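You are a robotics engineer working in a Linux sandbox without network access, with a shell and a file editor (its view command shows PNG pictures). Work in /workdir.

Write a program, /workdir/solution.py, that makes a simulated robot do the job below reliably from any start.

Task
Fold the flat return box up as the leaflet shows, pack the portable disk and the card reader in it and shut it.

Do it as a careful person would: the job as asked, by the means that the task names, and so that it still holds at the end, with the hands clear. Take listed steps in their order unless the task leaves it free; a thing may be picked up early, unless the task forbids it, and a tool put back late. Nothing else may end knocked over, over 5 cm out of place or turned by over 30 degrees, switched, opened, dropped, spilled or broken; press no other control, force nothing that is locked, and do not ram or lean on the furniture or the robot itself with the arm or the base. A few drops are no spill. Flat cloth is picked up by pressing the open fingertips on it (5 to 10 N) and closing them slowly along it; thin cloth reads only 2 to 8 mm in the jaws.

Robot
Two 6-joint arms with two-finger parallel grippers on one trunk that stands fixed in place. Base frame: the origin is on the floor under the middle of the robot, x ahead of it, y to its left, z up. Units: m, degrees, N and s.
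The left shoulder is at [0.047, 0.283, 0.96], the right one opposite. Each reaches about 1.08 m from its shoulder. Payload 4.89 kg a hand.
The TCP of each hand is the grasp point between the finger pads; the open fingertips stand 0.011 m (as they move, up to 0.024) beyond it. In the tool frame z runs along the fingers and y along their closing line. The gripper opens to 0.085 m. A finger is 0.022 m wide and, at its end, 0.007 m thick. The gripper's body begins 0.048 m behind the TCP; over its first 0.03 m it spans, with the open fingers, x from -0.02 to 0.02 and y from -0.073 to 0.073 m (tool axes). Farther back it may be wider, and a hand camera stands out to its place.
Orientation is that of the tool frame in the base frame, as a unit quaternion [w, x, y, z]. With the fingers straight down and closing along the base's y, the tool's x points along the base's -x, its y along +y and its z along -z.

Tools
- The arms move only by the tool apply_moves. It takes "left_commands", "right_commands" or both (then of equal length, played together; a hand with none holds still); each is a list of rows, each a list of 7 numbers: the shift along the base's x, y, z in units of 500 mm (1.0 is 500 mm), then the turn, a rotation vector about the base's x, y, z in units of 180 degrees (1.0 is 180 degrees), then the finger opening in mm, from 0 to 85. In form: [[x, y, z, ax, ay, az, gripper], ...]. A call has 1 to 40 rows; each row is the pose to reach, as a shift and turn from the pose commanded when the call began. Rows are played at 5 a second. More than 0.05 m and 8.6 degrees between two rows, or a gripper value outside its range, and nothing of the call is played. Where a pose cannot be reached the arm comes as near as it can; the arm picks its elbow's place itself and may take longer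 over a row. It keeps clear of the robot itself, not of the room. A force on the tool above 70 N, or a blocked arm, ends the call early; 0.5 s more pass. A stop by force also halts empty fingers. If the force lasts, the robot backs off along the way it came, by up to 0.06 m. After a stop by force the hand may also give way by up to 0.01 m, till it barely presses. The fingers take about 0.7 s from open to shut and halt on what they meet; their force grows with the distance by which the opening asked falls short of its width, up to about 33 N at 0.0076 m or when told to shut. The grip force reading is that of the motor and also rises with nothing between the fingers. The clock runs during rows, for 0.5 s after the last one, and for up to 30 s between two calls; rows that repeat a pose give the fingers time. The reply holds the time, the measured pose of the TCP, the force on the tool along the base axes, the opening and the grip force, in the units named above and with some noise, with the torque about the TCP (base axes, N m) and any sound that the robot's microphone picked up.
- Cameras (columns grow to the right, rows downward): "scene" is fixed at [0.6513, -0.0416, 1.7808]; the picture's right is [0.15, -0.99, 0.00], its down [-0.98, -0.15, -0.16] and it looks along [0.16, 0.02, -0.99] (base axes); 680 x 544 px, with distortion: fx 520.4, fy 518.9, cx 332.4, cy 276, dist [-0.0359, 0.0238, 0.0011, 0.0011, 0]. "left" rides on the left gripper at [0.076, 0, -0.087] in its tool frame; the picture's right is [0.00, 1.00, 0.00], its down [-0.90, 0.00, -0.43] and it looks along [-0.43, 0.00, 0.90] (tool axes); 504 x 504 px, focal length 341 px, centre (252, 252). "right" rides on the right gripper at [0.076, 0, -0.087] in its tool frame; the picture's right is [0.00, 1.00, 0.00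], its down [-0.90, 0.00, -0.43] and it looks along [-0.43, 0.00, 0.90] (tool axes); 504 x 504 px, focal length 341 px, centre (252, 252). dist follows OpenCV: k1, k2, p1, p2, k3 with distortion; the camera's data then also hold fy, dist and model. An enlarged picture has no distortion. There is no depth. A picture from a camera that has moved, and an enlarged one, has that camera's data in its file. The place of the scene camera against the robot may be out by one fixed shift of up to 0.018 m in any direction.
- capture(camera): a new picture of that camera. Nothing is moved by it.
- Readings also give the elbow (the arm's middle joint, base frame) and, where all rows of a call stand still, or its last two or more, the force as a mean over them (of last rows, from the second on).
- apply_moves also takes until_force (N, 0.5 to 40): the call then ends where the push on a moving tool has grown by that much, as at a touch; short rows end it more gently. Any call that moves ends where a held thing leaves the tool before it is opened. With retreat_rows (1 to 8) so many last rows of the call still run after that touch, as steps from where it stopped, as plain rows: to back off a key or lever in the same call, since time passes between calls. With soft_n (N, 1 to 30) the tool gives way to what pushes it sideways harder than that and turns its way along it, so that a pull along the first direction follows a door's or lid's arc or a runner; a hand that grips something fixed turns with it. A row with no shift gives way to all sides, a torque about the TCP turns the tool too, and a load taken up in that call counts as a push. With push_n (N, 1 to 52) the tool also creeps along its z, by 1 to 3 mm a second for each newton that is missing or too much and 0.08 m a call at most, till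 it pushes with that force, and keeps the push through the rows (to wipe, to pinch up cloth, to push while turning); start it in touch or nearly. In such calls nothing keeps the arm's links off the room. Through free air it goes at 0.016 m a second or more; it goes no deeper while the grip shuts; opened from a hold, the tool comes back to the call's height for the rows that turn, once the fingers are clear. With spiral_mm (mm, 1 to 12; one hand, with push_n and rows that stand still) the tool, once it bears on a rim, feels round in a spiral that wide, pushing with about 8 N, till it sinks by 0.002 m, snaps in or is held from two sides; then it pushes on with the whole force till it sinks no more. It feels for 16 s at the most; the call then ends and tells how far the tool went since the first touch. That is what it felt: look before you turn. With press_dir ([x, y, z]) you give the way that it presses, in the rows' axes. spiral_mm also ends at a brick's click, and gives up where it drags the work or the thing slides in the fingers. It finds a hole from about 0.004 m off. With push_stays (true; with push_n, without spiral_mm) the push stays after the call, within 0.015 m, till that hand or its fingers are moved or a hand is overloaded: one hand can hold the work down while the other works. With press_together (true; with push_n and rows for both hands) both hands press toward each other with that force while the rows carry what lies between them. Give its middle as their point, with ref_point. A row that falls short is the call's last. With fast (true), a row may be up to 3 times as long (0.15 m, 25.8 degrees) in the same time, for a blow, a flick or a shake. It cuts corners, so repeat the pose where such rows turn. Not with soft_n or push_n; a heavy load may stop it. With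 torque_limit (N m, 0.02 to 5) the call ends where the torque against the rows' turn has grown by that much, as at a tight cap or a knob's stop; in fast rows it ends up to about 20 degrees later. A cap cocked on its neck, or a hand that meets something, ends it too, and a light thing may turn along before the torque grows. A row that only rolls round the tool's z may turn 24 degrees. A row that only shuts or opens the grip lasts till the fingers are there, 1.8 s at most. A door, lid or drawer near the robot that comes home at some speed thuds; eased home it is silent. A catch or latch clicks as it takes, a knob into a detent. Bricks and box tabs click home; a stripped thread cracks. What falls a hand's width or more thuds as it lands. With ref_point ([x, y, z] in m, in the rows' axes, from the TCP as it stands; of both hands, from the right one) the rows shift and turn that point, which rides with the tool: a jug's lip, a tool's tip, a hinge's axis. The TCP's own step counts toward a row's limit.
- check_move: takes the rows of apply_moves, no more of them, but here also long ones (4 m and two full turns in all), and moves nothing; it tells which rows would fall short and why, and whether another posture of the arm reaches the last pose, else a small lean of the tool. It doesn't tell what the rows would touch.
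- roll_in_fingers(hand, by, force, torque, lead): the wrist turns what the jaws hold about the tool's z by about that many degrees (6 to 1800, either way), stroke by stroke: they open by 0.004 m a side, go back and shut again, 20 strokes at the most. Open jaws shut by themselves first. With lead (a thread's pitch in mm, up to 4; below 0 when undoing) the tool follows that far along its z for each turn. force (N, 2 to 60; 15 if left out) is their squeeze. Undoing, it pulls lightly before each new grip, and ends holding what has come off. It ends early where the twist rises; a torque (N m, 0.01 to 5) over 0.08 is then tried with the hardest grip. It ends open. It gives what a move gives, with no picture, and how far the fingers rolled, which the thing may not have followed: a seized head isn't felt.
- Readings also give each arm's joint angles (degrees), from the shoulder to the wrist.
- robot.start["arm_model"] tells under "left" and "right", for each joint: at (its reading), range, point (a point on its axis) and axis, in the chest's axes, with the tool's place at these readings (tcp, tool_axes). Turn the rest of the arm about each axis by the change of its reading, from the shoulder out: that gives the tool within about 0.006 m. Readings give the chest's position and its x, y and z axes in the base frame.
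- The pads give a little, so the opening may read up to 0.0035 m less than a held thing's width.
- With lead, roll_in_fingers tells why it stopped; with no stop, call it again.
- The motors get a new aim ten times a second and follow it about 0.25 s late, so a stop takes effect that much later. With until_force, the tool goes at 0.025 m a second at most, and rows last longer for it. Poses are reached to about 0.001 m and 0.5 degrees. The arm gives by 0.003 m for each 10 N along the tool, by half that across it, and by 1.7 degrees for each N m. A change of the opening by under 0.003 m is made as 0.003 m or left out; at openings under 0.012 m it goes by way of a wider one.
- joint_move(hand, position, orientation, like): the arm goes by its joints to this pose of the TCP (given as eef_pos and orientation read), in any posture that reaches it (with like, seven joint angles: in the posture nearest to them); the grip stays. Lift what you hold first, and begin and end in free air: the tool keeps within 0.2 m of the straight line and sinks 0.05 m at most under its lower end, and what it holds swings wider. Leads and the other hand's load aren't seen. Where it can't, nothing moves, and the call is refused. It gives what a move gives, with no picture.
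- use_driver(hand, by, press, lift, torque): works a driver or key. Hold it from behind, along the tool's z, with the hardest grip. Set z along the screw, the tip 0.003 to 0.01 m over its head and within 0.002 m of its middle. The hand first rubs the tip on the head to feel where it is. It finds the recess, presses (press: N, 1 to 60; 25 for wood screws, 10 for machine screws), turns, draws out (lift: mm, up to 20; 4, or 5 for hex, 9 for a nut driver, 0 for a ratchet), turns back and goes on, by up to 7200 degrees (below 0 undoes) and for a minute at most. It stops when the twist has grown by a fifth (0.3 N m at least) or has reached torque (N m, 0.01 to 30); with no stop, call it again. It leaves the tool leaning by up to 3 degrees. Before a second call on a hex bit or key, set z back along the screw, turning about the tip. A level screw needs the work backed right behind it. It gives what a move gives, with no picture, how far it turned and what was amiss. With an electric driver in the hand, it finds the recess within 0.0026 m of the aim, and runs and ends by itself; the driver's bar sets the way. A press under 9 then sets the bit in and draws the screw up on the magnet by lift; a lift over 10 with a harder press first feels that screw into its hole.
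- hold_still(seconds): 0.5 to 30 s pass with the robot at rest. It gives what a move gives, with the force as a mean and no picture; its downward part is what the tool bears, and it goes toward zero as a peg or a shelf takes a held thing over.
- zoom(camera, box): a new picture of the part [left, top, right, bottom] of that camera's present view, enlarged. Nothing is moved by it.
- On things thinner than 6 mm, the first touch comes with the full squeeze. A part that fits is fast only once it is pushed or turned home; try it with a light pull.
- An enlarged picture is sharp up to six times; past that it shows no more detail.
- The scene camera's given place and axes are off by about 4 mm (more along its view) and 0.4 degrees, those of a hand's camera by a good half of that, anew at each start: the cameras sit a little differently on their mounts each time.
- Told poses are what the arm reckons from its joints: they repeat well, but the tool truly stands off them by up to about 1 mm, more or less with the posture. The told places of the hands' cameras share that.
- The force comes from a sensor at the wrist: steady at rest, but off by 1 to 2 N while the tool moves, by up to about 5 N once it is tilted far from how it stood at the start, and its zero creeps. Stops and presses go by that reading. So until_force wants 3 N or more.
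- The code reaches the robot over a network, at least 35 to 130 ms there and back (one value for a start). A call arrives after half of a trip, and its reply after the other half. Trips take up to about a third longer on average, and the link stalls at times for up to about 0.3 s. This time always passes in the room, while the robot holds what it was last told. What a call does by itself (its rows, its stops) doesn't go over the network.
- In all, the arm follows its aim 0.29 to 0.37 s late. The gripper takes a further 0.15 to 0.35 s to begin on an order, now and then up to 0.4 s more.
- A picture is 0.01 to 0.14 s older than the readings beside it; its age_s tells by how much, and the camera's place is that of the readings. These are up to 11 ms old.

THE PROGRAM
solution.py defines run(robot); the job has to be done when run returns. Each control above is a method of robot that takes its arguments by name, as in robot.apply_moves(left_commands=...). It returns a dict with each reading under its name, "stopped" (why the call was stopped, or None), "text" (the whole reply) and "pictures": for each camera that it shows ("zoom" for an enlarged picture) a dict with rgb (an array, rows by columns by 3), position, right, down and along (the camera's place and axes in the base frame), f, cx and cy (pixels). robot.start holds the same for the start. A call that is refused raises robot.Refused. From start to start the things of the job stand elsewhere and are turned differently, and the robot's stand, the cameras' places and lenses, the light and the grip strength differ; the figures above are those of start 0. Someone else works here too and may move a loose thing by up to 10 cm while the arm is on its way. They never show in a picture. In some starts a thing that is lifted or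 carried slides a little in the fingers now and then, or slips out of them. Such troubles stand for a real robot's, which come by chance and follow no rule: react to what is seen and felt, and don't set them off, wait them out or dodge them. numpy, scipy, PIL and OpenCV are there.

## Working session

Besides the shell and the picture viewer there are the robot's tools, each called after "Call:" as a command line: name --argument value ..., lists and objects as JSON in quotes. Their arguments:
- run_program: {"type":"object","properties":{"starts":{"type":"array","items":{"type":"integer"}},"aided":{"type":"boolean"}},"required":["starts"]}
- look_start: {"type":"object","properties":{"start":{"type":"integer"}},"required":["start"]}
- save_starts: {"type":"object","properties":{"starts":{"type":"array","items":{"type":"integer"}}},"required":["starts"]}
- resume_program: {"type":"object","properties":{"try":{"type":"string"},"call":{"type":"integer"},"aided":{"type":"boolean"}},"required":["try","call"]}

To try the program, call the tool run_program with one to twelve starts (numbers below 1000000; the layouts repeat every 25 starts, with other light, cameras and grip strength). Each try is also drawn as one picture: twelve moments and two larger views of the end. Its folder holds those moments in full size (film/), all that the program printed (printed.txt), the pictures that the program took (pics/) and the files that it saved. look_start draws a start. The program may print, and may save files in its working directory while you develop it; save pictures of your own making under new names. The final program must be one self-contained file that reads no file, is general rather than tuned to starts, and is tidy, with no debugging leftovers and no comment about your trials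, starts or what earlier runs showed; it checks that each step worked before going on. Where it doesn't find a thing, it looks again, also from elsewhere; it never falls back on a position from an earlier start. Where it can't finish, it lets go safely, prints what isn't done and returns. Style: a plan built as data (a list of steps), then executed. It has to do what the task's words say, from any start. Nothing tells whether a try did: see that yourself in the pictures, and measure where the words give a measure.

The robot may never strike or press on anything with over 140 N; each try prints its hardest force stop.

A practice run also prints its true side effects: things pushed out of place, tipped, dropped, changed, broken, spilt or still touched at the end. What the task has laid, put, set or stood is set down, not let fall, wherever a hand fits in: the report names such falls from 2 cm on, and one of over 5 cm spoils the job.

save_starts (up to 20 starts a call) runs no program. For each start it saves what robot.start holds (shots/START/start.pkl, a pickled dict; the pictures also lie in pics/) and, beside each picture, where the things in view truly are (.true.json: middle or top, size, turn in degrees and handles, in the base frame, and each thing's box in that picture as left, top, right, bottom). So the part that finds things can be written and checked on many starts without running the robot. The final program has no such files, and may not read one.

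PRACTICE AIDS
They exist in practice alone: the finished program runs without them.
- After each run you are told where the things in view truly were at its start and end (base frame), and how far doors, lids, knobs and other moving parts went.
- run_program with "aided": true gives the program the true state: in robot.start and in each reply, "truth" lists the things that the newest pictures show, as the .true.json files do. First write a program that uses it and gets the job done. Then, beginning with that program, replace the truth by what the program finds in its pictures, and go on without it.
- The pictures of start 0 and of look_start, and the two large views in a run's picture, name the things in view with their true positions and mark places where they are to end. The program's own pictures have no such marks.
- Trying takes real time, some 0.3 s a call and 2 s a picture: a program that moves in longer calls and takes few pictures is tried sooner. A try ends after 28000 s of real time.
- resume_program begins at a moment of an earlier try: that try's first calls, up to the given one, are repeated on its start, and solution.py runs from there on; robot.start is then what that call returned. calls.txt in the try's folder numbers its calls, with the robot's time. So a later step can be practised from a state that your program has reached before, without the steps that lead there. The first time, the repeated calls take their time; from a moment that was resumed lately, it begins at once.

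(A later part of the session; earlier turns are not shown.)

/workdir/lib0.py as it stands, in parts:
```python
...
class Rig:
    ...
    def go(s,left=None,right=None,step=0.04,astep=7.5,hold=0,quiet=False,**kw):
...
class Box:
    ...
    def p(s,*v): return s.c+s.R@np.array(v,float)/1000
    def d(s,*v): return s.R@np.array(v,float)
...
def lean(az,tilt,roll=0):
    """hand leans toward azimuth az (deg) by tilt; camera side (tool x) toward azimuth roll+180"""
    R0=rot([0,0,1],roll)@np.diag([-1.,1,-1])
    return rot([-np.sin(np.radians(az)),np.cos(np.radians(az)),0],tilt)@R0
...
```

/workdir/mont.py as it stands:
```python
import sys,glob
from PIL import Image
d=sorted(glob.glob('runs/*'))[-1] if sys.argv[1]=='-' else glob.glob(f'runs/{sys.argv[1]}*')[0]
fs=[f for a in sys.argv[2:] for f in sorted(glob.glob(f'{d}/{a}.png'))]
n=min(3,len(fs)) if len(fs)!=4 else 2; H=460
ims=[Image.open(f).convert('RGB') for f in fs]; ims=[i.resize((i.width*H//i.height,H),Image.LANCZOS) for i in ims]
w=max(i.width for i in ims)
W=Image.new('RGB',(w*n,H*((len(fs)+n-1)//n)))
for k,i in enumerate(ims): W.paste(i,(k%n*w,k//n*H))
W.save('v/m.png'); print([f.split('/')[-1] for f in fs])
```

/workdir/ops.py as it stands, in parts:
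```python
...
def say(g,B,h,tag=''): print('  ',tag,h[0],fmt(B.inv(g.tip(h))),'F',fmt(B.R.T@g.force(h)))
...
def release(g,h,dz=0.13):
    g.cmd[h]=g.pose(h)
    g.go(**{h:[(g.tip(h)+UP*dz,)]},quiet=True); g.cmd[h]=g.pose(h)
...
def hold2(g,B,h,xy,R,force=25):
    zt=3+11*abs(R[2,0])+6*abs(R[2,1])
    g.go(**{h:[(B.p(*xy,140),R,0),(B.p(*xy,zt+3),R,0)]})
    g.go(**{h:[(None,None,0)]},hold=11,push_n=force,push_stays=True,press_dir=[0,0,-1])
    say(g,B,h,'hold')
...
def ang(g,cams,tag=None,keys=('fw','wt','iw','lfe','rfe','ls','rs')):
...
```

View /workdir/v/m.png

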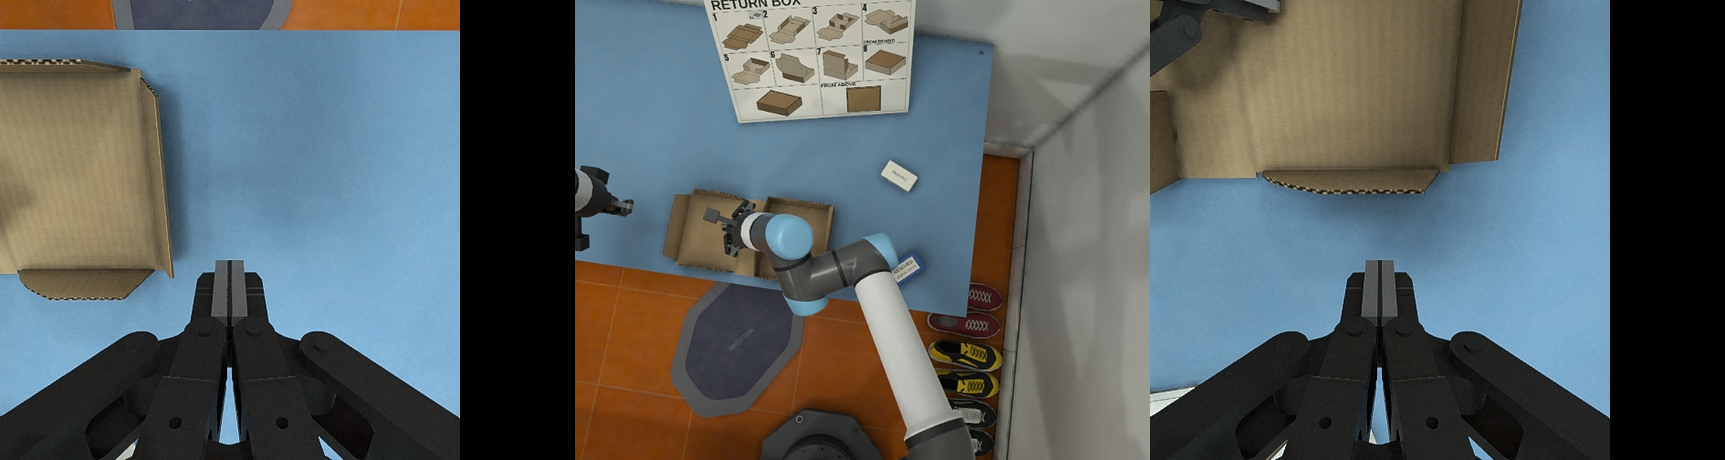

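```bash
cd /workdir; for r in 012 014 015 025 028 030 031 032; do echo "== $r"; awk '/^def run/,0' runs/${r}_start0/solution.py; done
```

```text
== 012
def run(robot):
    g=Rig(robot); B=Box(0.8166,0.1296,-14.8)
    hold(g,B,'right',(15,-35),-100,force=20)
    lift_fold(g,B,'left',(-91.5,25),(-1,0),53.5,155,B.R@lean(0,0,0),marks=(110,130,140,148))
    release(g,'right')
    g.go(right=[(np.array([0.65,-0.2,0.95]),lean(0,0,0))])
    B=truebox(g.truth(('scene','left'),'a'))
    R=B.R@lean(0,0,90)
    g.go(left=[(B.p(-91.5,30,110),R,40),(B.p(-91.5,30,22),R,40),(None,None,0)],hold=3)
    say(g,B,'left','pinch'); print(g.last['left_finger_gap'])
    B2=Box(0.76,0.22,0)
    g.go(left=[(B2.p(-91.5,30,22.5),lean(0,0,90),0)],step=0.015,astep=3,hold=2)
    say(g,B2,'left','moved')
    g.go(left=[(None,None,40)],hold=2)
    release(g,'left',0.15)
    B=truebox(g.truth(('scene','left'),'b'))
    hold(g,B,'right',(-15,-35),-100,force=20)
    lift_fold(g,B,'left',(91.5,25),(1,0),53.5,150,B.R@lean(0,0,0),marks=(130,140))
    B=truebox(g.truth(('scene','left','right'),'c'))
== 014
def run(robot):
    g=Rig(robot); B=Box(0.8166,0.1296,-14.8)
    hold(g,B,'right',(15,-35),-100,force=32)
    lift_fold(g,B,'left',(-91.5,25),(-1,0),53.5,155,B.R@lean(0,0,0),marks=(110,130,140,148))
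    release(g,'right')
    g.go(right=[(np.array([0.65,-0.2,0.95]),lean(0,0,0))])
    B=truebox(g.truth(('scene','left'),'a'))
    R=B.R@lean(0,0,90)
    g.go(left=[(B.p(-91.5,30,110),R,40),(B.p(-91.5,30,22),R,40),(None,None,0)],hold=3)
    say(g,B,'left','pinch'); print(g.last['left_finger_gap'])
    B2=Box(0.76,0.22,0)
    g.go(left=[(B2.p(-91.5,30,22.5),lean(0,0,90),0)],step=0.015,astep=3,hold=2)
    say(g,B2,'left','moved')
    g.go(left=[(None,None,40)],hold=2)
    release(g,'left',0.15)
    B=truebox(g.truth(('scene','left'),'b'))
    hold(g,B,'right',(-15,-35),-100,force=32)
    lift_fold(g,B,'left',(91.5,25),(1,0),53.5,150,B.R@lean(0,0,0),marks=(130,140))
    B=truebox(g.truth(('scene','left','right'),'c'))
== 015
def run(robot):
    robot.start=robot.hold_still(seconds=0.5)
    g=Rig(robot); B=Box(0.7605,0.2198,0.4)
    R=B.R@lean(0,0,0)
    ear(g,B,'left',1,1,78,155,R)
    ear(g,B,'left',-1,1,82,155,R)
    release(g,'right')
    g.go(right=[(np.array([0.7,-0.05,0.9]),lean(0,0,0))])
    B=truebox(g.truth(('scene','left'),'a'))
    hold2(g,B,'left',(0,45),B.R@lean(90,35,0),30)
    R=B.R@lean(-135,20,0)
    ear(g,B,'right',1,-1,78,155,R,z=28)
    ear(g,B,'right',-1,-1,82,155,B.R@lean(-135,8,0))
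    g.go(right=[(B.p(0,-205,150),B.R@lean(0,0,90))])
    B=truebox(g.truth(('scene','right','left'),'b'))
== 025
def run(robot):
    robot.start=robot.hold_still(seconds=0.5)
    g=Rig(robot); B=Box(0.7617,0.2204,0.3); h='right'
    X=0; out=np.array([0,-1.,0])
    upright(g,B,h,-1,B.R@lean(-90,20,0))
    R=B.R@lean(-120,40,0)
    g.go(right=[(B.p(0,-100,100),R,0),(B.p(140,-40,90),),(B.p(140,-40,40),),(B.p(125,-40,40),)]); g.go(right=[(B.p(108,-40,40),)],step=0.004,hold=2); ang(g,('right',))
    g.go(right=[(B.p(135,-40,40),),(B.p(135,-40,90),),(B.p(0,-205,100),B.R@lean(0,0,90))])
    R=B.R@lean(0,0,90)
    release(g,'left',0.09)
    hold2(g,B,'left',(0,-100),B.R@lean(90,45,0),32); B=Box(0.7627,0.2206,0.3)
    pry(g,B,h,(X,-133),(0,-1),55.2,R,top=45,load=15)
    hinge=np.array([X,-132,2.5])
    def at(a):
        if a<=90:
            p=hinge+e2(a)*56+e2(a-90)*1.5+out*11; p[2]=max(p[2]-13,1.5); return p
        return hinge+e2(a)*43+e2(a-90)*1.5+out*11
    b=14
    for m in (45,70,90,100):
        g.go(right=[(B.p(*at(a)),R,0) for a in np.linspace(b,m,7)],step=0.01,hold=2); b=m
        say(g,B,h,f'{m}'); ang(g,('right',))
    g.go(right=[(B.p(*at(70)),),(B.p(X,-205,30),),(B.p(X,-205,30),B.R@lean(0,0,0))],step=0.015)
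    release(g,'left',0.09)
    hold2(g,B,'left',(0,45),B.R@lean(90,35,0),32)
    ang(g,('right','left'))
== 028
def run(robot):
    robot.start=robot.hold_still(seconds=0.5)
    g=Rig(robot); B=Box(0.7632,0.2210,0.3); h='right'
    X=0; out=np.array([0,-1.,0])
    def pose(phi,wt,psi,r,w):
        A=phi+psi; Rb=rot([1,0,0],np.interp(A,[130,180],[25,0]))@lean(180,np.interp(A,[130,170],[0,15]),0)
        n=e2(A-90); p=chain2(X,phi,wt,psi,r,1.5)+n*max(-(FING@Rb.T)@n)
        return (B.p(*(p+Rb@[0,-w/2,24-tipz(w)])),B.R@Rb,w)
    cur=np.array((0,12,104,20,0))
    g.go(right=[(B.p(0,-195,15),B.R@rot([1,0,0],25)@lean(0,0,0),0),pose(*cur)],step=0.008,hold=2); say(g,B,h); ang(g,('right',))
    for m in ((25,12,106,20,0),(50,12,102,28,0),(70,12,96,35,0),(87,12,92,35,0),(87,12,92,35,50),(88,12,120,36,42),(88,20,140,38,32),(90,40,160,40,22),(90,80,180,42,12),(90,90,180,42,0)):
        m=np.array(m); n=int(np.abs(m-cur)[[0,2,4]].sum()/5)+2
        g.go(right=[pose(*(cur*(1-t)+m*t)) for t in np.linspace(0,1,n)[1:]],step=0.01,hold=3); cur=m
        say(g,B,h,f'{m} gap {g.last["right_finger_gap"]*1000:.1f} {g.last["right_finger_force"]}'); heard(g)
        ang(g,('right','left') if m[0]>60 else ('right',),f'b{m[0]+m[2]}')
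        if m[0]>20 and g.T['front wall']['now']<m[0]*0.6: return
== 030
def run(robot):
    robot.start=robot.hold_still(seconds=0.5)
    g=Rig(robot); B=Box(0.7637,0.2212,0.3); h='left'; g.grip['right']=0
    g.go(right=[(g.tip('right')+B.d(0,-0.0005,0),None,12)],hold=3); say(g,B,'right',str(g.last['right_finger_gap']))
    release(g,'left',0.09)
    R=B.R@lean(45,25,-45)
    g.go(left=[(B.p(45,-20,90),R,0),(B.p(45,-74,68),R,0)],hold=2); say(g,B,h); ang(g,('left',),'p0')
    for F in (15,25,35):
        g.go(left=[(None,None,0)],hold=8,push_n=F,push_stays=True,press_dir=[0,0,-1]); say(g,B,h,str(F)); heard(g); ang(g,('left',))
    for w in (0,12,0):
        g.go(right=[(None,None,w)],hold=4); say(g,B,h,f'w {w} {g.last["right_finger_gap"]}'); heard(g); ang(g,('left',))
    release(g,'left',0.04); ang(g,('left',))
    g.go(right=[(None,None,40)],hold=4); ang(g,('left',),'p1'); heard(g)
== 031
def run(robot):
    robot.start=robot.hold_still(seconds=0.5)
    g=Rig(robot); g.grip['right']=0
    g.go(left=[(g.tip('left')+[-0.05,0.15,0.08],)])
    t=g.tip('right')
    g.go(right=[(t+[0,0,0.001],),(t+[-0.005,-0.11,0.001],),(t+[-0.005,-0.11,-0.001],)],step=0.02,hold=1)
    g.go(right=[(None,None,30)],hold=3); g.go(right=[(g.tip('right')+[0,0,0.1],)])
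    B=truebox(g.truth(('scene','left','right')))
    hold2(g,B,'right',(0,175),B.R@lean(-100,40,-100),32)
    h='left'; R=B.R@lean(0,0,-90)
    pry(g,B,h,(0,272.5),(0,1),46.5,R,load=16); ang(g,('left',),None,LK)
    fold(g,B,h,(0,272.5),(0,1),46.5,130,R,marks=(110,)); ang(g,('left',),'f',LK)
    for sx in (1,-1):
        release(g,'right',0.06)
        hold2(g,B,'right',(-15*sx,160),B.R@lean(-100,40,-100),32)
        R=B.R@lean(0,0,0)
        g.go(left=[(B.p(sx*100,260,150),B.R@lean(0,0,0))])
        pry(g,B,h,(sx*87,222),(sx,0),45.6,R,load=16); ang(g,('left',),None,LK)
        fold(g,B,h,(sx*87,222),(sx,0),45.6,170,R,marks=(120,150)); ang(g,('left',),f'w{sx}',LK)
== 032
def run(robot):
    robot.start=robot.hold_still(seconds=0.5)
    g=Rig(robot); g.grip['right']=0
    g.go(left=[(g.tip('left')+[0,0.05,0.05],),(np.array([0.74,0.47,0.9]),lean(0,0,-90))])
    t=g.tip('right')
    g.go(right=[(t+[0,0,0.001],),(t+[-0.005,-0.11,0.001],),(t+[-0.005,-0.11,-0.001],)],step=0.02,hold=1)
    g.go(right=[(None,None,30)],hold=3); g.go(right=[(g.tip('right')+[0,0,0.1],)])
    B=truebox(g.truth(('scene','left','right')))
    hold2(g,B,'right',(0,175),B.R@lean(-100,40,-100),32)
    h='left'; R=B.R@lean(0,0,-90)
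    pry(g,B,h,(0,272.5),(0,1),46.5,R,load=16); ang(g,('left',),None,LK)
    fold(g,B,h,(0,272.5),(0,1),46.5,130,R,marks=(110,)); ang(g,('left',),'f',LK)
    for sx in (1,-1):
        g.go(left=[(B.p(0,340,150),)]); release(g,'right',0.06)
        hold2(g,B,'right',(-15*sx,160),B.R@lean(-100,40,-100),32)
        R=B.R@lean(0,0,0)
        g.go(left=[(B.p(sx*150,260,150),B.R@lean(0,0,0))])
        pry(g,B,h,(sx*87,222),(sx,0),45.6,R,load=16); ang(g,('left',),None,LK)
        fold(g,B,h,(sx*87,222),(sx,0),45.6,170,R,marks=(120,150)); ang(g,('left',),f'w{sx}',LK)
```

```bash
cd /workdir; cat > e1.py <<'EOF'
LK=('bw','lid','lf','llw','rlw','lbe','rbe')
def e3(a): a=np.radians(a); return np.array([0,np.cos(a),np.sin(a)])
def lidpt(X,bw,ld,s,off=0): return np.array([X,76.5,1.5])+52.9*e3(bw)+s*e3(bw+ld)+off*e3(bw+ld-90)
def flappt(X,bw,ld,lf,r,off=0): return lidpt(X,bw,ld,143.1)+r*e3(bw+ld+lf)+off*e3(bw+ld+lf-90)
def run(robot):
    robot.start=robot.hold_still(seconds=0.5)
    g=Rig(robot); B=Box(0.762,0.1158,0.3); h='left'
    R=B.R@lean(-110,40,-110)
    g.go(right=[(B.p(0,100,130),),(B.p(0,-73,120),R,0),(B.p(0,-66,68),R,0)])
    g.go(right=[(None,None,0)],hold=9,push_n=20,push_stays=True,press_dir=[0,0,-1]); say(g,B,'right','ridge')
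    def pinch(bw,ld,lf,w,r=20): return (B.p(*flappt(0,bw,ld,lf,r)),B.R@lean(90,90-(bw+ld+lf),0),w)
    g.go(left=[pinch(0,0,65,35,90),pinch(0,0,65,35),pinch(0,0,65,0)],hold=3); say(g,B,h,str(g.last['left_finger_gap']))
    cur=np.array([0,0,65.])
    for m in ((30,0,60),(60,0,50),(88,0,42)):
        m=np.array(m)
        g.go(left=[pinch(*(cur*(1-t)+m*t),0) for t in np.linspace(0,1,9)[1:]],hold=2); cur=m
        say(g,B,h,str(m)); ang(g,('scene','left'),f'a{m[0]}',LK)
    m=np.array((45,0,60)); g.go(left=[pinch(*(cur*(1-t)+m*t),0) for t in np.linspace(0,1,9)[1:]],hold=1); cur=m
    g.go(left=[pinch(*cur,50)],hold=3); g.go(left=[pinch(*cur,50,90)])
    g.go(left=[(B.p(0,330,200),B.R@lean(90,45,0),0)])
    ang(g,('scene','left'),'b',LK)
EOF
cat lib0.py ops.py e1.py > solution.py
```

```text
(no output)
```

Call:
resume_program --try "033_start0" --call 242 --aided true

```text
start 0: the program ran to its end; ended at 480 s after 19 calls; force stops 0; side effects: return box roll is still touched; picture: runs/034_start0/film.png
truly, at the start (base frame, m): flat return box middle [0.817, 0.13, 0.741], turned -15.0 degrees; portable disk middle [0.735, -0.142, 0.748], turned -48.0 degrees; flat return box inside top [0.817, 0.131, 0.743], turned -15.0 degrees; card reader middle [0.958, -0.103, 0.748], turned 65.0 degrees; flat return box left back ear middle [0.728, 0.259, 0.741], turned to 0.0 degrees (shut 90.0, open 0.0); flat return box left side middle [0.702, 0.16, 0.741], turned to -0.0 degrees (shut 90.0, open 0.0); flat return box left front ear middle [0.676, 0.06, 0.741], turned to -0.0 degrees (shut 90.0, open 0.0); flat return box left lid wing middle [0.765, 0.355, 0.741], turned to 0.0 degrees (shut 90.0, open 0.0); flat return box back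 wall middle [0.843, 0.229, 0.741], turned to -0.0 degrees (shut 90.0, open 0.0); flat return box lid middle [0.868, 0.324, 0.741], turned to 0.0 degrees (shut 90.0, open 0.0); flat return box front wall middle [0.79, 0.03, 0.741], turned to -0.0 degrees (shut 90.0, open 0.0); flat return box wall top middle [0.783, 0.001, 0.741], turned to -0.0 degrees (shut 90.0, open 0.0); flat return box inner wall middle [0.775, -0.028, 0.741], turned to -0.0 degrees (shut 90.0, open 0.0); flat return box lid flap middle [0.891, 0.415, 0.741], turned to 0.0 degrees (shut 90.0, open 0.0); flat return box right back ear middle [0.957, 0.199, 0.741], turned to 0.0 degrees (shut 90.0, open 0.0); flat return box right side middle [0.931, 0.1, 0.741], turned to -0.0 degrees (shut 90.0, open 0.0)
truly, at the end (base frame, m): flat return box middle [0.763, 0.118, 0.744], turned 0.0 degrees; portable disk middle [0.735, -0.142, 0.748], turned -48.0 degrees; flat return box inside top [0.763, 0.12, 0.745], turned 0.0 degrees; card reader middle [0.958, -0.103, 0.748], turned 65.0 degrees; flat return box wall top middle [0.763, 0.043, 0.795], turned to 86.5 degrees (shut 90.0, open 0.0); flat return box front wall middle [0.763, 0.04, 0.768], turned to 89.4 degrees (shut 90.0, open 0.0); flat return box inner wall middle [0.763, 0.048, 0.769], turned to 92.7 degrees (shut 90.0, open 0.0); flat return box left front ear middle [0.701, 0.044, 0.768], turned to 89.6 degrees (shut 90.0, open 0.0); flat return box right front ear middle [0.826, 0.044, 0.768], turned to 89.6 degrees (shut 90.0, open 0.0); flat return box left side middle [0.671, 0.117, 0.77], turned to 89.1 degrees (shut 90.0, open 0.0); flat return box right side middle [0.855, 0.118, 0.77], turned to 89.0 degrees (shut 90.0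, open 0.0); flat return box lid flap middle [0.762, 0.353, 0.876], turned to 52.5 degrees (shut 90.0, open 0.0); flat return box left back ear middle [0.7, 0.194, 0.773], turned to 81.8 degrees (shut 90.0, open 0.0); flat return box right back ear middle [0.825, 0.195, 0.773], turned to 81.7 degrees (shut 90.0, open 0.0); flat return box back wall middle [0.762, 0.22, 0.754], turned to 15.0 degrees (shut 90.0, open 0.0); flat return box lid middle [0.762, 0.3, 0.808], turned to 23.8 degrees (shut 90.0, open 0.0)
truly, parts that move: flat return box left back ear turns from 90 (shut) to 0 (open) degrees: 0 at the start, 0 to 85.5 on the way, 81.8 at the end; flat return box left side turns from 90 (shut) to 0 (open) degrees: -0 at the start, -0 to 89.1 on the way, 89.1 at the end; flat return box left front ear turns from 90 (shut) to 0 (open) degrees: -0 at the start, -0 to 89.6 on the way, 89.6 at the end; flat return box left lid wing turns from 90 (shut) to 0 (open) degrees: 0 at the start, 0 to 164.2 on the way, 86.1 at the end; flat return box back wall turns from 90 (shut) to 0 (open) degrees: -0 at the start, -0.2 to 41.7 on the way, 15 at the end; flat return box lid turns from 90 (shut) to 0 (open) degrees: 0 at the start, 0 to 54 on the way, 23.8 at the end; flat return box front wall turns from 90 (shut) to 0 (open) degrees: -0 at the start, -0 to 90.5 on the way, 89.4 at the end; flat return box wall top turns from 90 (shut) to 0 (open) degrees: -0 at the start, -0 to 86.7 on the way, 86.5 at the end
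   ridge r [-0.2 -65.6 62.4] F [-1.9 -0.6 15.8]
   0.0029 l [-0.7 281.7 20.9] F [-1.7 2.9 -0.9]
   [30  0 60] l [-0.3 246.7 120.8] F [0.4 3.7 -0.5]
      bw 18.2 lid 13.5 lf 57.3 llw 86.2 rlw 88.4 lbe 81.4 rbe 81.3 [0.762, 0.116, 0.743] 0.0 1
   [60  0 50] l [-0.2 167.4 190.6] F [0.0 2.0 -0.9]
      bw 24.0 lid 40.8 lf 41.0 llw 86.2 rlw 88.4 lbe 81.9 rbe 81.9 [0.763, 0.116, 0.747] 0.0 4
   [88  0 42] l [-0.6 70.8 213.3] F [2.1 1.8 0.6]
      bw 41.7 lid 54.0 lf 28.0 llw 86.2 rlw 88.4 lbe 85.5 rbe 85.5 [0.763, 0.118, 0.75] 0.0 6
      bw 15.0 lid 23.8 lf 52.5 llw 86.1 rlw 88.4 lbe 81.8 rbe 81.7 [0.763, 0.118, 0.744] 0.0 2
```

```bash
cd /workdir; python3 mont.py 034 a88_left a88_scene b_left b_scene; tail -3 runs/034_start0/calls.txt
```

```text
['a88_left.png', 'a88_scene.png', 'b_left.png', 'b_scene.png']
259 478.9 s apply_moves
260 479.0 s capture
261 479.5 s capture
```

View /workdir/v/m.png

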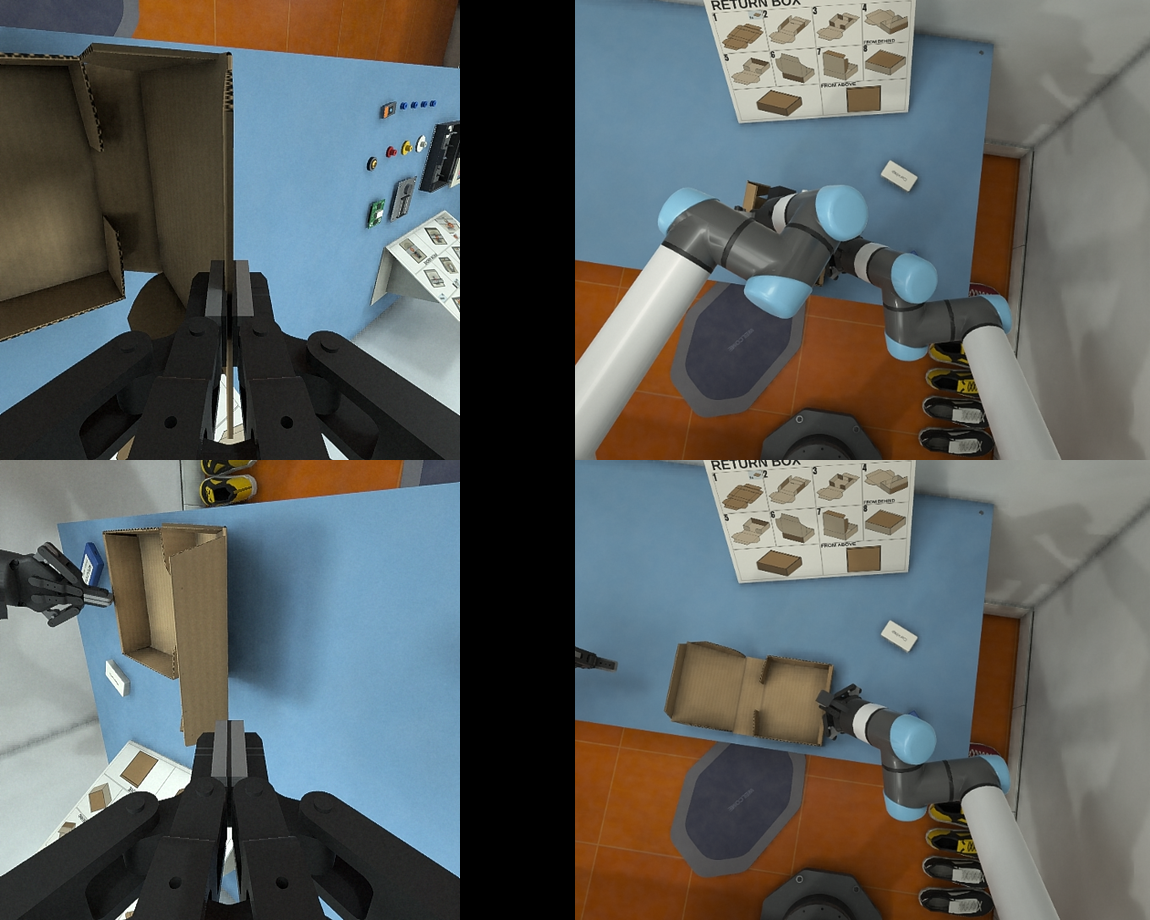

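```bash
cd /workdir; cat >> ops.py <<'EOF'
LK=('bw','lid','lf','llw','rlw','lbe','rbe')
def e3(a): a=np.radians(a); return np.array([0,np.cos(a),np.sin(a)])
def lidpt(X,bw,ld,s,off=0): return np.array([X,76.5,1.5])+52.9*e3(bw)+s*e3(bw+ld)+off*e3(bw+ld-90)
def flappt(X,bw,ld,lf,r,off=0): return lidpt(X,bw,ld,143.1)+r*e3(bw+ld+lf)+off*e3(bw+ld+lf-90)
PAD=np.array([(x,y,0) for x in(-11,11) for y in(-6.5,6.5)],float)
def touch(p,n,Rb):
    """tip position that puts the foremost pad corner on p of a face with normal n"""
    c=PAD@Rb.T; d=c@n; c=c[d<d.min()+0.5].mean(0); return p-c
EOF
cat > e1.py <<'EOF'
def run(robot):
    robot.start=robot.hold_still(seconds=0.5)
    g=Rig(robot); B=Box(0.763,0.118,0.3); h='left'
    g.go(right=[(None,None,0)],hold=7,push_n=32,push_stays=True,press_dir=[0,0,-1]); say(g,B,'right','ridge')
    Rb=lean(90,20,-90); R=B.R@Rb
    g.go(left=[(B.p(0,330,150),R,0),(B.p(0,285,85),R,0)])
    for p in ((0,200,115),(0,140,135),(0,95,125)):
        g.go(left=[(B.p(*p),R,0)],step=0.012,hold=2); say(g,B,h); ang(g,('left','right'),None,LK)
    b=0
    for m in (15,30,40,48,57):
        g.go(left=[(B.p(*touch(lidpt(0,90,a,70,1.5),e3(a),Rb)),R,0) for a in np.linspace(b,m,5)[1:]],hold=2); b=m
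        say(g,B,h,str(m)); ang(g,('left','right'),f'a{m}',LK)
EOF
cat lib0.py ops.py e1.py > solution.py
```

```text
(no output)
```

Call:
resume_program --try "034_start0" --call 261 --aided true

```text
start 0: the program crashed; ended at 500 s after 16 calls; force stops 0; side effects: return box roll is still touched; return box lid is still touched; picture: runs/035_start0/film.png
truly, at the start (base frame, m): flat return box middle [0.817, 0.13, 0.741], turned -15.0 degrees; portable disk middle [0.735, -0.142, 0.748], turned -48.0 degrees; flat return box inside top [0.817, 0.131, 0.743], turned -15.0 degrees; card reader middle [0.958, -0.103, 0.748], turned 65.0 degrees; flat return box left back ear middle [0.728, 0.259, 0.741], turned to 0.0 degrees (shut 90.0, open 0.0); flat return box left side middle [0.702, 0.16, 0.741], turned to -0.0 degrees (shut 90.0, open 0.0); flat return box left front ear middle [0.676, 0.06, 0.741], turned to -0.0 degrees (shut 90.0, open 0.0); flat return box left lid wing middle [0.765, 0.355, 0.741], turned to 0.0 degrees (shut 90.0, open 0.0); flat return box back wall middle [0.843, 0.229, 0.741], turned to -0.0 degrees (shut 90.0, open 0.0); flat return box lid middle [0.868, 0.324, 0.741], turned to 0.0 degrees (shut 90.0, open 0.0); flat return box front wall middle [0.79, 0.03, 0.741], turned to -0.0 degrees (shut 90.0, open 0.0); flat return box wall top middle [0.783, 0.001, 0.741], turned to -0.0 degrees (shut 90.0, open 0.0); flat return box inner wall middle [0.775, -0.028, 0.741], turned to -0.0 degrees (shut 90.0, open 0.0); flat return box lid flap middle [0.891, 0.415, 0.741], turned to 0.0 degrees (shut 90.0, open 0.0); flat return box right back ear middle [0.957, 0.199, 0.741], turned to 0.0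 degrees (shut 90.0, open 0.0); flat return box right side middle [0.931, 0.1, 0.741], turned to -0.0 degrees (shut 90.0, open 0.0)
truly, at the end (base frame, m): flat return box middle [0.766, 0.113, 0.746], turned -1.0 degrees; portable disk middle [0.735, -0.142, 0.748], turned -48.0 degrees; flat return box inside top [0.766, 0.114, 0.748], turned -1.0 degrees; card reader middle [0.958, -0.103, 0.748], turned 65.0 degrees; flat return box wall top middle [0.764, 0.037, 0.795], turned to 86.5 degrees (shut 90.0, open 0.0); flat return box lid middle [0.767, 0.195, 0.849], turned to 77.4 degrees (shut 90.0, open 0.0); flat return box front wall middle [0.764, 0.035, 0.768], turned to 90.6 degrees (shut 90.0, open 0.0); flat return box inner wall middle [0.764, 0.042, 0.769], turned to 92.7 degrees (shut 90.0, open 0.0); flat return box lid flap middle [0.766, 0.139, 0.915], turned to 52.5 degrees (shut 90.0, open 0.0); flat return box left lid wing middle [0.678, 0.177, 0.842], turned to 85.8 degrees (shut 90.0, open 0.0); flat return box right lid wing middle [0.854, 0.174, 0.842], turned to 89.2 degrees (shut 90.0, open 0.0); flat return box left side middle [0.674, 0.112, 0.773], turned to 89.0 degrees (shut 90.0, open 0.0); flat return box back wall middle [0.767, 0.209, 0.769], turned to 37.5 degrees (shut 90.0, open 0.0); flat return box right side middle [0.857, 0.11, 0.773], turned to 89.1 degrees (shut 90.0, open 0.0); flat return box left back ear middle [0.699, 0.17, 0.777], turned to 121.4 degrees (shut 90.0, open 0.0); flat return box right back ear middle [0.832, 0.169, 0.777], turned to 117.7 degrees (shut 90.0, open 0.0)
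truly, parts that move: flat return box left back ear turns from 90 (shut) to 0 (open) degrees: 0 at the start, 0 to 121.4 on the way, 121.4 at the end; flat return box left side turns from 90 (shut) to 0 (open) degrees: -0 at the start, -0 to 89.1 on the way, 89 at the end; flat return box left front ear turns from 90 (shut) to 0 (open) degrees: -0 at the start, -0 to 89.6 on the way, 89.6 at the end; flat return box left lid wing turns from 90 (shut) to 0 (open) degrees: 0 at the start, 0 to 86.2 on the way, 85.8 at the end; flat return box back wall turns from 90 (shut) to 0 (open) degrees: -0 at the start, -0.1 to 41.7 on the way, 37.5 at the end; flat return box lid turns from 90 (shut) to 0 (open) degrees: 0 at the start, 0 to 81.2 on the way, 77.4 at the end; flat return box front wall turns from 90 (shut) to 0 (open) degrees: -0 at the start, -0 to 90.6 on the way, 90.6 at the end; flat return box wall top turns from 90 (shut) to 0 (open) degrees: -0 at the start, -0 to 86.5 on the way, 86.5 at the end
   ridge r [0.4 -67.3 62.4] F [-0.7 1.2 29.9]
    l [-0.2 199.6 115.4] F [-0.5 1.0 -0.7]
      bw 22.6 lid 34.3 lf 52.5 llw 86.1 rlw 88.3 lbe 81.8 rbe 81.7 [0.763, 0.118, 0.744] 0.0 2
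    l [-0.0 139.5 135.7] F [-1.2 1.6 -0.9]
      bw 26.8 lid 57.6 lf 52.5 llw 86.1 rlw 88.3 lbe 82.5 rbe 82.5 [0.763, 0.118, 0.745] 0.0 3
    l [0.0 94.9 125.8] F [-0.8 2.0 -0.1]
      bw 29.2 lid 81.2 lf 52.5 llw 86.1 rlw 88.3 lbe 83.2 rbe 84.5 [0.763, 0.118, 0.744] 0.0 2
  short left 17.1 []
   15 l [1.3 82.0 131.1] F [-7.0 30.2 24.4]
      bw 34.7 lid 78.9 lf 52.5 llw 86.1 rlw 88.6 lbe 108.8 rbe 109.0 [0.764, 0.116, 0.745] 0.0 3
  short left 29.3 []
Traceback (most recent call last):
  File "solution.py", line 245, in run
    g.go(left=[(B.p(*touch(lidpt(0,90,a,70,1.5),e3(a),Rb)),R,0) for a in np.linspace(b,m,5)[1:]],hold=2); b=m
    ~~~~^^^^^^^^^^^^^^^^^^^^^^^^^^^^^^^^^^^^^^^^^^^^^^^^^^^^^^^^^^^^^^^^^^^^^^^^^^^^^^^^^^^^^^^^^^^^^^^^
  File "solution.py", line 74, in go
    if e>0.02 and not quiet and not s.last["stopped"] and not kw: raise RuntimeError('short')
                                                                  ^^^^^^^^^^^^^^^^^^^^^^^^^^^
RuntimeError: short
```

```bash
cd /workdir; cat > e1.py <<'EOF'
def run(robot):
    robot.start=robot.hold_still(seconds=0.5)
    g=Rig(robot); B=Box(0.762,0.1158,0.3); h='left'
    R=B.R@lean(-100,30,-100)
    g.go(right=[(B.p(0,100,130),),(B.p(0,15,130),R,0)])
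    hold2(g,B,'right',(0,15),R,30)
    def pinch(bw,lf,w,r=20,pull=0): return (B.p(*flappt(0,bw,0,lf,r)+pull*e3(bw)),B.R@lean(90,90-(bw+lf),0),w)
    g.go(left=[pinch(0,65,35,90),pinch(0,65,35),pinch(0,65,0)],hold=3); say(g,B,h,str(g.last['left_finger_gap']))
    cur=np.array([0,65.,0])
    def to(m):
        nonlocal cur
        m=np.array(m,float); L=[cur*(1-t)+m*t for t in np.linspace(0,1,7)[1:]]
        g.go(left=[pinch(a[0],a[1],0,pull=a[2]) for a in L],hold=2); cur=m
        say(g,B,h,str(m)); ang(g,('left',),None,LK)
    for m in ((5,65,3),(25,63,3),(55,60,3),(25,65,1)): to(m)
    g.go(left=[pinch(25,65,50)],hold=3); g.go(left=[pinch(25,65,50,90)])
    Rb=lean(90,20,-90); R=B.R@Rb
    g.go(left=[(B.p(0,330,170),R,0),(B.p(0,315,45),R,0)])
    ang(g,('left',),'b',LK)
    for bw,s in ((25,125),(45,125),(70,120),(78,20),(84,-15),(90,-15)):
        p=touch(lidpt(0,bw,0,s,1.5),e3(bw-90),Rb) if bw>=70 else lidpt(0,bw,0,143.1,1.5)+[0,5,-18]
        g.go(left=[(B.p(*p),R,0)],step=0.012,hold=2); say(g,B,h,str(bw)); ang(g,('left',),None,LK)
    g.go(left=[(B.p(0,100,45),),(B.p(0,150,110),),(B.p(0,260,110),)],step=0.02)
    ang(g,('left','scene'),'c',LK)
EOF
cat lib0.py ops.py e1.py > solution.py
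```

```text
(no output)
```

Call:
resume_program --try "033_start0" --call 242 --aided true

```text
start 0: the program ran to its end; ended at 497 s after 32 calls; force stops 2, the hardest at 82 N; side effects: return box is still touched; picture: runs/036_start0/film.png
truly, at the start (base frame, m): flat return box middle [0.817, 0.13, 0.741], turned -15.0 degrees; portable disk middle [0.735, -0.142, 0.748], turned -48.0 degrees; flat return box inside top [0.817, 0.131, 0.743], turned -15.0 degrees; card reader middle [0.958, -0.103, 0.748], turned 65.0 degrees; flat return box left back ear middle [0.728, 0.259, 0.741], turned to 0.0 degrees (shut 90.0, open 0.0); flat return box left side middle [0.702, 0.16, 0.741], turned to -0.0 degrees (shut 90.0, open 0.0); flat return box left front ear middle [0.676, 0.06, 0.741], turned to -0.0 degrees (shut 90.0, open 0.0); flat return box left lid wing middle [0.765, 0.355, 0.741], turned to 0.0 degrees (shut 90.0, open 0.0); flat return box back wall middle [0.843, 0.229, 0.741], turned to -0.0 degrees (shut 90.0, open 0.0); flat return box lid middle [0.868, 0.324, 0.741], turned to 0.0 degrees (shut 90.0, open 0.0); flat return box front wall middle [0.79, 0.03, 0.741], turned to -0.0 degrees (shut 90.0, open 0.0); flat return box wall top middle [0.783, 0.001, 0.741], turned to -0.0 degrees (shut 90.0, open 0.0); flat return box inner wall middle [0.775, -0.028, 0.741], turned to -0.0 degrees (shut 90.0, open 0.0); flat return box lid flap middle [0.891, 0.415, 0.741], turned to 0.0 degrees (shut 90.0, open 0.0); flat return box right back ear middle [0.957, 0.199, 0.741], turned to 0.0 degrees (shut 90.0, open 0.0); flat return box right side middle [0.931, 0.1, 0.741], turned to -0.0 degrees (shut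 90.0, open 0.0)
truly, at the end (base frame, m): flat return box middle [0.764, 0.116, 0.741], turned 0.0 degrees; portable disk middle [0.735, -0.142, 0.748], turned -48.0 degrees; flat return box inside top [0.764, 0.117, 0.743], turned 0.0 degrees; card reader middle [0.958, -0.103, 0.748], turned 65.0 degrees; flat return box lid flap middle [0.765, 0.351, 0.874], turned to 65.6 degrees (shut 90.0, open 0.0); flat return box front wall middle [0.764, 0.039, 0.768], turned to 89.5 degrees (shut 90.0, open 0.0); flat return box wall top middle [0.764, 0.042, 0.795], turned to 84.2 degrees (shut 90.0, open 0.0); flat return box left side middle [0.672, 0.116, 0.768], turned to 88.8 degrees (shut 90.0, open 0.0); flat return box right side middle [0.856, 0.115, 0.768], turned to 88.8 degrees (shut 90.0, open 0.0); flat return box back wall middle [0.764, 0.213, 0.758], turned to 37.5 degrees (shut 90.0, open 0.0); flat return box left back ear middle [0.702, 0.192, 0.769], turned to 84.6 degrees (shut 90.0, open 0.0); flat return box right back ear middle [0.827, 0.191, 0.769], turned to 84.6 degrees (shut 90.0, open 0.0); flat return box lid middle [0.765, 0.294, 0.813], turned to -4.3 degrees (shut 90.0, open 0.0); flat return box left lid wing middle [0.676, 0.286, 0.832], turned to 86.1 degrees (shut 90.0, open 0.0); flat return box right lid wing middle [0.852, 0.286, 0.832], turned to 88.3 degrees (shut 90.0, open 0.0); leaflet middle [1.176, 0.121, 0.873], turned -78.0 degrees
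truly, parts that move: flat return box left back ear turns from 90 (shut) to 0 (open) degrees: 0 at the start, 0 to 89.6 on the way, 84.6 at the end; flat return box left side turns from 90 (shut) to 0 (open) degrees: -0 at the start, -0 to 89 on the way, 88.8 at the end; flat return box left front ear turns from 90 (shut) to 0 (open) degrees: -0 at the start, -0 to -0 on the way, -0 at the end; flat return box left lid wing turns from 90 (shut) to 0 (open) degrees: 0 at the start, 0 to 86.2 on the way, 86.1 at the end; flat return box back wall turns from 90 (shut) to 0 (open) degrees: -0 at the start, -0.1 to 89.9 on the way, 37.5 at the end; flat return box lid turns from 90 (shut) to 0 (open) degrees: 0 at the start, -8.5 to 13.9 on the way, -4.3 at the end; flat return box front wall turns from 90 (shut) to 0 (open) degrees: -0 at the start, -0 to 89.5 on the way, 89.5 at the end; flat return box wall top turns from 90 (shut) to 0 (open) degrees: -0 at the start, -0 to 86.5 on the way, 84.2 at the end
   hold r [0.6 15.7 7.6] F [-5.9 -2.2 24.4]
   0.0029 l [-0.3 281.8 21.3] F [0.4 3.2 -1.1]
   [ 5. 65.  3.] l [-0.2 279.8 39.1] F [-0.3 -3.5 -1.8]
      bw 3.6 lid 2.2 lf 63.5 llw 86.2 rlw 88.4 lbe 81.4 rbe 81.3 [0.762, 0.116, 0.741] 0.0 
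   [25. 63.  3.] l [-0.4 255.7 105.5] F [1.7 -3.8 -3.9]
      bw 18.7 lid 8.8 lf 59.4 llw 86.2 rlw 88.4 lbe 81.4 rbe 81.3 [0.762, 0.116, 0.741] 0.0 
   [55. 60.  3.] l [-0.9 180.7 181.2] F [3.3 -2.6 -5.4]
      bw 47.7 lid 10.1 lf 56.0 llw 86.2 rlw 88.4 lbe 85.9 rbe 85.9 [0.762, 0.117, 0.741] 0.0 
   [25. 65.  1.] l [-0.1 254.9 106.3] F [-1.7 0.9 -0.3]
      bw 21.1 lid 5.8 lf 63.2 llw 86.2 rlw 88.4 lbe 81.7 rbe 81.7 [0.762, 0.117, 0.741] 0.0 
      bw 16.2 lid 3.5 lf 63.2 llw 86.1 rlw 88.4 lbe 81.7 rbe 81.7 [0.763, 0.117, 0.741] 0.0 
   25 l [-0.4 260.1 66.1] F [-1.0 1.3 -1.0]
      bw 21.6 lid 5.4 lf 63.2 llw 86.1 rlw 88.4 lbe 81.7 rbe 81.7 [0.763, 0.117, 0.741] 0.0 
   45 l [-0.6 221.0 122.6] F [-0.8 0.8 -1.0]
      bw 37.2 lid 11.4 lf 63.2 llw 86.1 rlw 88.4 lbe 84.5 rbe 84.5 [0.763, 0.117, 0.741] 0.0 
   70 l [-0.7 147.4 161.1] F [-0.7 1.5 -1.1]
      bw 60.8 lid 13.9 lf 63.2 llw 86.1 rlw 88.4 lbe 87.3 rbe 87.3 [0.763, 0.117, 0.741] 0.0 
   78 l [0.5 106.1 79.6] F [-2.5 7.7 18.6]
      bw 75.7 lid 7.3 lf 81.7 llw 86.1 rlw 88.3 lbe 88.5 rbe 88.5 [0.763, 0.116, 0.741] 0.0 
  stopped: stopped in row 5 (left hand): the force on the tool passed its limit at 76 N (the readings are from after the stop); the commanded pose is now the mea
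   84 l [4.3 98.8 81.3] F [-12.8 12.6 68.0]
      bw 84.4 lid -3.4 lf 81.4 llw 86.1 rlw 88.3 lbe 89.2 rbe 89.2 [0.763, 0.116, 0.741] 0.0 
  stopped: stopped in row 5 (left hand): the force on the tool passed its limit at 82 N (the readings are from after the stop); the commanded pose is now the mea
   90 l [5.9 93.9 79.6] F [-8.8 3.2 22.5]
      bw 89.9 lid -8.5 lf 89.1 llw 86.1 rlw 88.3 lbe 89.6 rbe 89.6 [0.764, 0.116, 0.741] 0.0 
      bw 37.5 lid -4.3 lf 65.6 llw 86.1 rlw 88.3 lbe 84.6 rbe 84.6 [0.764, 0.116, 0.741] 0.0
```

```bash
cd /workdir; tail -1 runs/036_start0/calls.txt; cat > e1.py <<'EOF'
def run(robot):
    robot.start=robot.hold_still(seconds=0.5)
    g=Rig(robot); B=Box(0.764,0.116,0.2); h='left'
    release(g,'right',0.08)
    Rr=lean(-90,35,-90)
    g.go(right=[(B.p(0,-72,100),B.R@Rr,0),(B.p(0,-64,66),)])
    g.go(right=[(None,None,0)],hold=9,push_n=28,push_stays=True,press_dir=[0,0,-1]); say(g,B,'right','ridge')
    Rb=lean(90,35,-90); R=B.R@Rb
    g.go(left=[(B.p(0,275,90),R,0)])
    for bw,s in ((55,120),(75,95),(90,70)):
        p=touch(lidpt(0,bw,0,s,1.5),e3(bw-90),Rb)
        g.go(left=[(B.p(*p),R,0)],step=0.012,hold=2); say(g,B,h,str(bw)); ang(g,('left','right'),None,LK)
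    b=0
    for m in (20,35,45,57):
        g.go(left=[(B.p(*touch(lidpt(0,90,a,70,1.5),e3(a),Rb)),R,0) for a in np.linspace(b,m,5)[1:]],hold=2); b=m
        say(g,B,h,str(m)); ang(g,('left','right'),f'a{m}',LK)
EOF
cat lib0.py ops.py e1.py > solution.py
```

```text
274 496.6 s capture
```

Call:
resume_program --try "036_start0" --call 274 --aided true

```text
start 0: the program ran to its end; ended at 525 s after 26 calls; force stops 4, the hardest at 88 N; side effects: return box roll is still touched; return box lid is still touched; return box flap is still touched; picture: runs/037_start0/film.png
truly, at the start (base frame, m): flat return box middle [0.817, 0.13, 0.741], turned -15.0 degrees; portable disk middle [0.735, -0.142, 0.748], turned -48.0 degrees; flat return box inside top [0.817, 0.131, 0.743], turned -15.0 degrees; card reader middle [0.958, -0.103, 0.748], turned 65.0 degrees; flat return box left back ear middle [0.728, 0.259, 0.741], turned to 0.0 degrees (shut 90.0, open 0.0); flat return box left side middle [0.702, 0.16, 0.741], turned to -0.0 degrees (shut 90.0, open 0.0); flat return box left front ear middle [0.676, 0.06, 0.741], turned to -0.0 degrees (shut 90.0, open 0.0); flat return box left lid wing middle [0.765, 0.355, 0.741], turned to 0.0 degrees (shut 90.0, open 0.0); flat return box back wall middle [0.843, 0.229, 0.741], turned to -0.0 degrees (shut 90.0, open 0.0); flat return box lid middle [0.868, 0.324, 0.741], turned to 0.0 degrees (shut 90.0, open 0.0); flat return box front wall middle [0.79, 0.03, 0.741], turned to -0.0 degrees (shut 90.0, open 0.0); flat return box wall top middle [0.783, 0.001, 0.741], turned to -0.0 degrees (shut 90.0, open 0.0); flat return box inner wall middle [0.775, -0.028, 0.741], turned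 to -0.0 degrees (shut 90.0, open 0.0); flat return box lid flap middle [0.891, 0.415, 0.741], turned to 0.0 degrees (shut 90.0, open 0.0); flat return box right back ear middle [0.957, 0.199, 0.741], turned to 0.0 degrees (shut 90.0, open 0.0); flat return box right side middle [0.931, 0.1, 0.741], turned to -0.0 degrees (shut 90.0, open 0.0)
truly, at the end (base frame, m): flat return box middle [0.766, 0.114, 0.742], turned -1.0 degrees; portable disk middle [0.735, -0.142, 0.748], turned -48.0 degrees; card reader middle [0.958, -0.103, 0.748], turned 65.0 degrees; flat return box lid middle [0.766, 0.13, 0.835], turned to 55.8 degrees (shut 90.0, open 0.0); flat return box wall top middle [0.765, 0.04, 0.795], turned to 84.2 degrees (shut 90.0, open 0.0); flat return box lid flap middle [0.765, 0.052, 0.862], turned to 65.1 degrees (shut 90.0, open 0.0); flat return box front wall middle [0.765, 0.037, 0.768], turned to 89.5 degrees (shut 90.0, open 0.0); flat return box left lid wing middle [0.678, 0.118, 0.82], turned to 86.9 degrees (shut 90.0, open 0.0); flat return box right lid wing middle [0.854, 0.115, 0.82], turned to 88.3 degrees (shut 90.0, open 0.0); flat return box back wall middle [0.767, 0.19, 0.769], turned to 90.5 degrees (shut 90.0, open 0.0); flat return box left side middle [0.674, 0.115, 0.768], turned to 88.9 degrees (shut 90.0, open 0.0); flat return box right side middle [0.858, 0.113, 0.768], turned to 88.9 degrees (shut 90.0, open 0.0); leaflet middle [1.176, 0.121, 0.873], turned -78.0 degrees
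truly, parts that move: flat return box left back ear turns from 90 (shut) to 0 (open) degrees: 0 at the start, 0 to 101.1 on the way, 90.1 at the end; flat return box left side turns from 90 (shut) to 0 (open) degrees: -0 at the start, -0 to 89 on the way, 88.9 at the end; flat return box left front ear turns from 90 (shut) to 0 (open) degrees: -0 at the start, -0 to -0 on the way, -0 at the end; flat return box left lid wing turns from 90 (shut) to 0 (open) degrees: 0 at the start, 0 to 86.9 on the way, 86.9 at the end; flat return box back wall turns from 90 (shut) to 0 (open) degrees: -0 at the start, -0.1 to 90.8 on the way, 90.5 at the end; flat return box lid turns from 90 (shut) to 0 (open) degrees: 0 at the start, -48.5 to 55.8 on the way, 55.8 at the end; flat return box front wall turns from 90 (shut) to 0 (open) degrees: -0 at the start, -0 to 90.5 on the way, 89.5 at the end; flat return box wall top turns from 90 (shut) to 0 (open) degrees: -0 at the start, -0 to 86.5 on the way, 84.2 at the end
   ridge r [-0.2 -64.1 61.8] F [-4.9 0.8 21.6]
   55 l [-0.6 191.0 143.2] F [-4.8 13.4 10.8]
      bw 90.6 lid -48.5 lf 65.6 llw 86.1 rlw 88.3 lbe 90.4 rbe 90.3 [0.765, 0.116, 0.741] 0.0 
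  stopped: stopped in row 6 (left hand): the force on the tool passed its limit at 80 N (the readings are from after the stop); the commanded pose is now the mea
   75 l [0.9 162.6 166.7] F [-5.5 5.5 6.9]
      bw 90.5 lid -34.0 lf 65.6 llw 86.1 rlw 88.3 lbe 91.2 rbe 91.2 [0.765, 0.115, 0.741] -1.0 
  stopped: stopped in row 5 (left hand): the force on the tool passed its limit at 88 N (the readings are from after the stop); the commanded pose is now the mea
   90 l [2.7 146.1 175.6] F [-5.4 3.8 6.1]
      bw 90.4 lid -26.4 lf 65.6 llw 86.1 rlw 88.3 lbe 90.0 rbe 90.0 [0.766, 0.114, 0.741] -1.0 
   20 l [1.1 63.8 112.1] F [-1.1 1.2 -0.6]
      bw 90.4 lid 18.1 lf 65.2 llw 86.1 rlw 88.3 lbe 90.0 rbe 90.0 [0.766, 0.114, 0.741] -1.0 
   35 l [0.6 47.2 104.1] F [-0.8 2.1 -0.1]
      bw 90.5 lid 33.7 lf 65.2 llw 86.1 rlw 88.3 lbe 90.0 rbe 90.0 [0.766, 0.114, 0.742] -1.0 
   45 l [0.4 37.9 96.9] F [-0.3 2.0 0.3]
      bw 90.5 lid 43.7 lf 65.2 llw 86.1 rlw 88.3 lbe 90.0 rbe 90.0 [0.766, 0.114, 0.741] -1.0 
   57 l [0.3 11.1 98.3] F [-0.9 3.3 0.3]
      bw 90.5 lid 55.8 lf 65.1 llw 86.9 rlw 88.3 lbe 90.1 rbe 90.1 [0.766, 0.114, 0.742] -1.0
```

```bash
cd /workdir; tail -1 runs/037_start0/calls.txt; python3 mont.py 037 a35_right a57_right a57_left film/11*
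```

```text
300 525.4 s capture
['a35_right.png', 'a57_right.png', 'a57_left.png', '11_525s.png']
```

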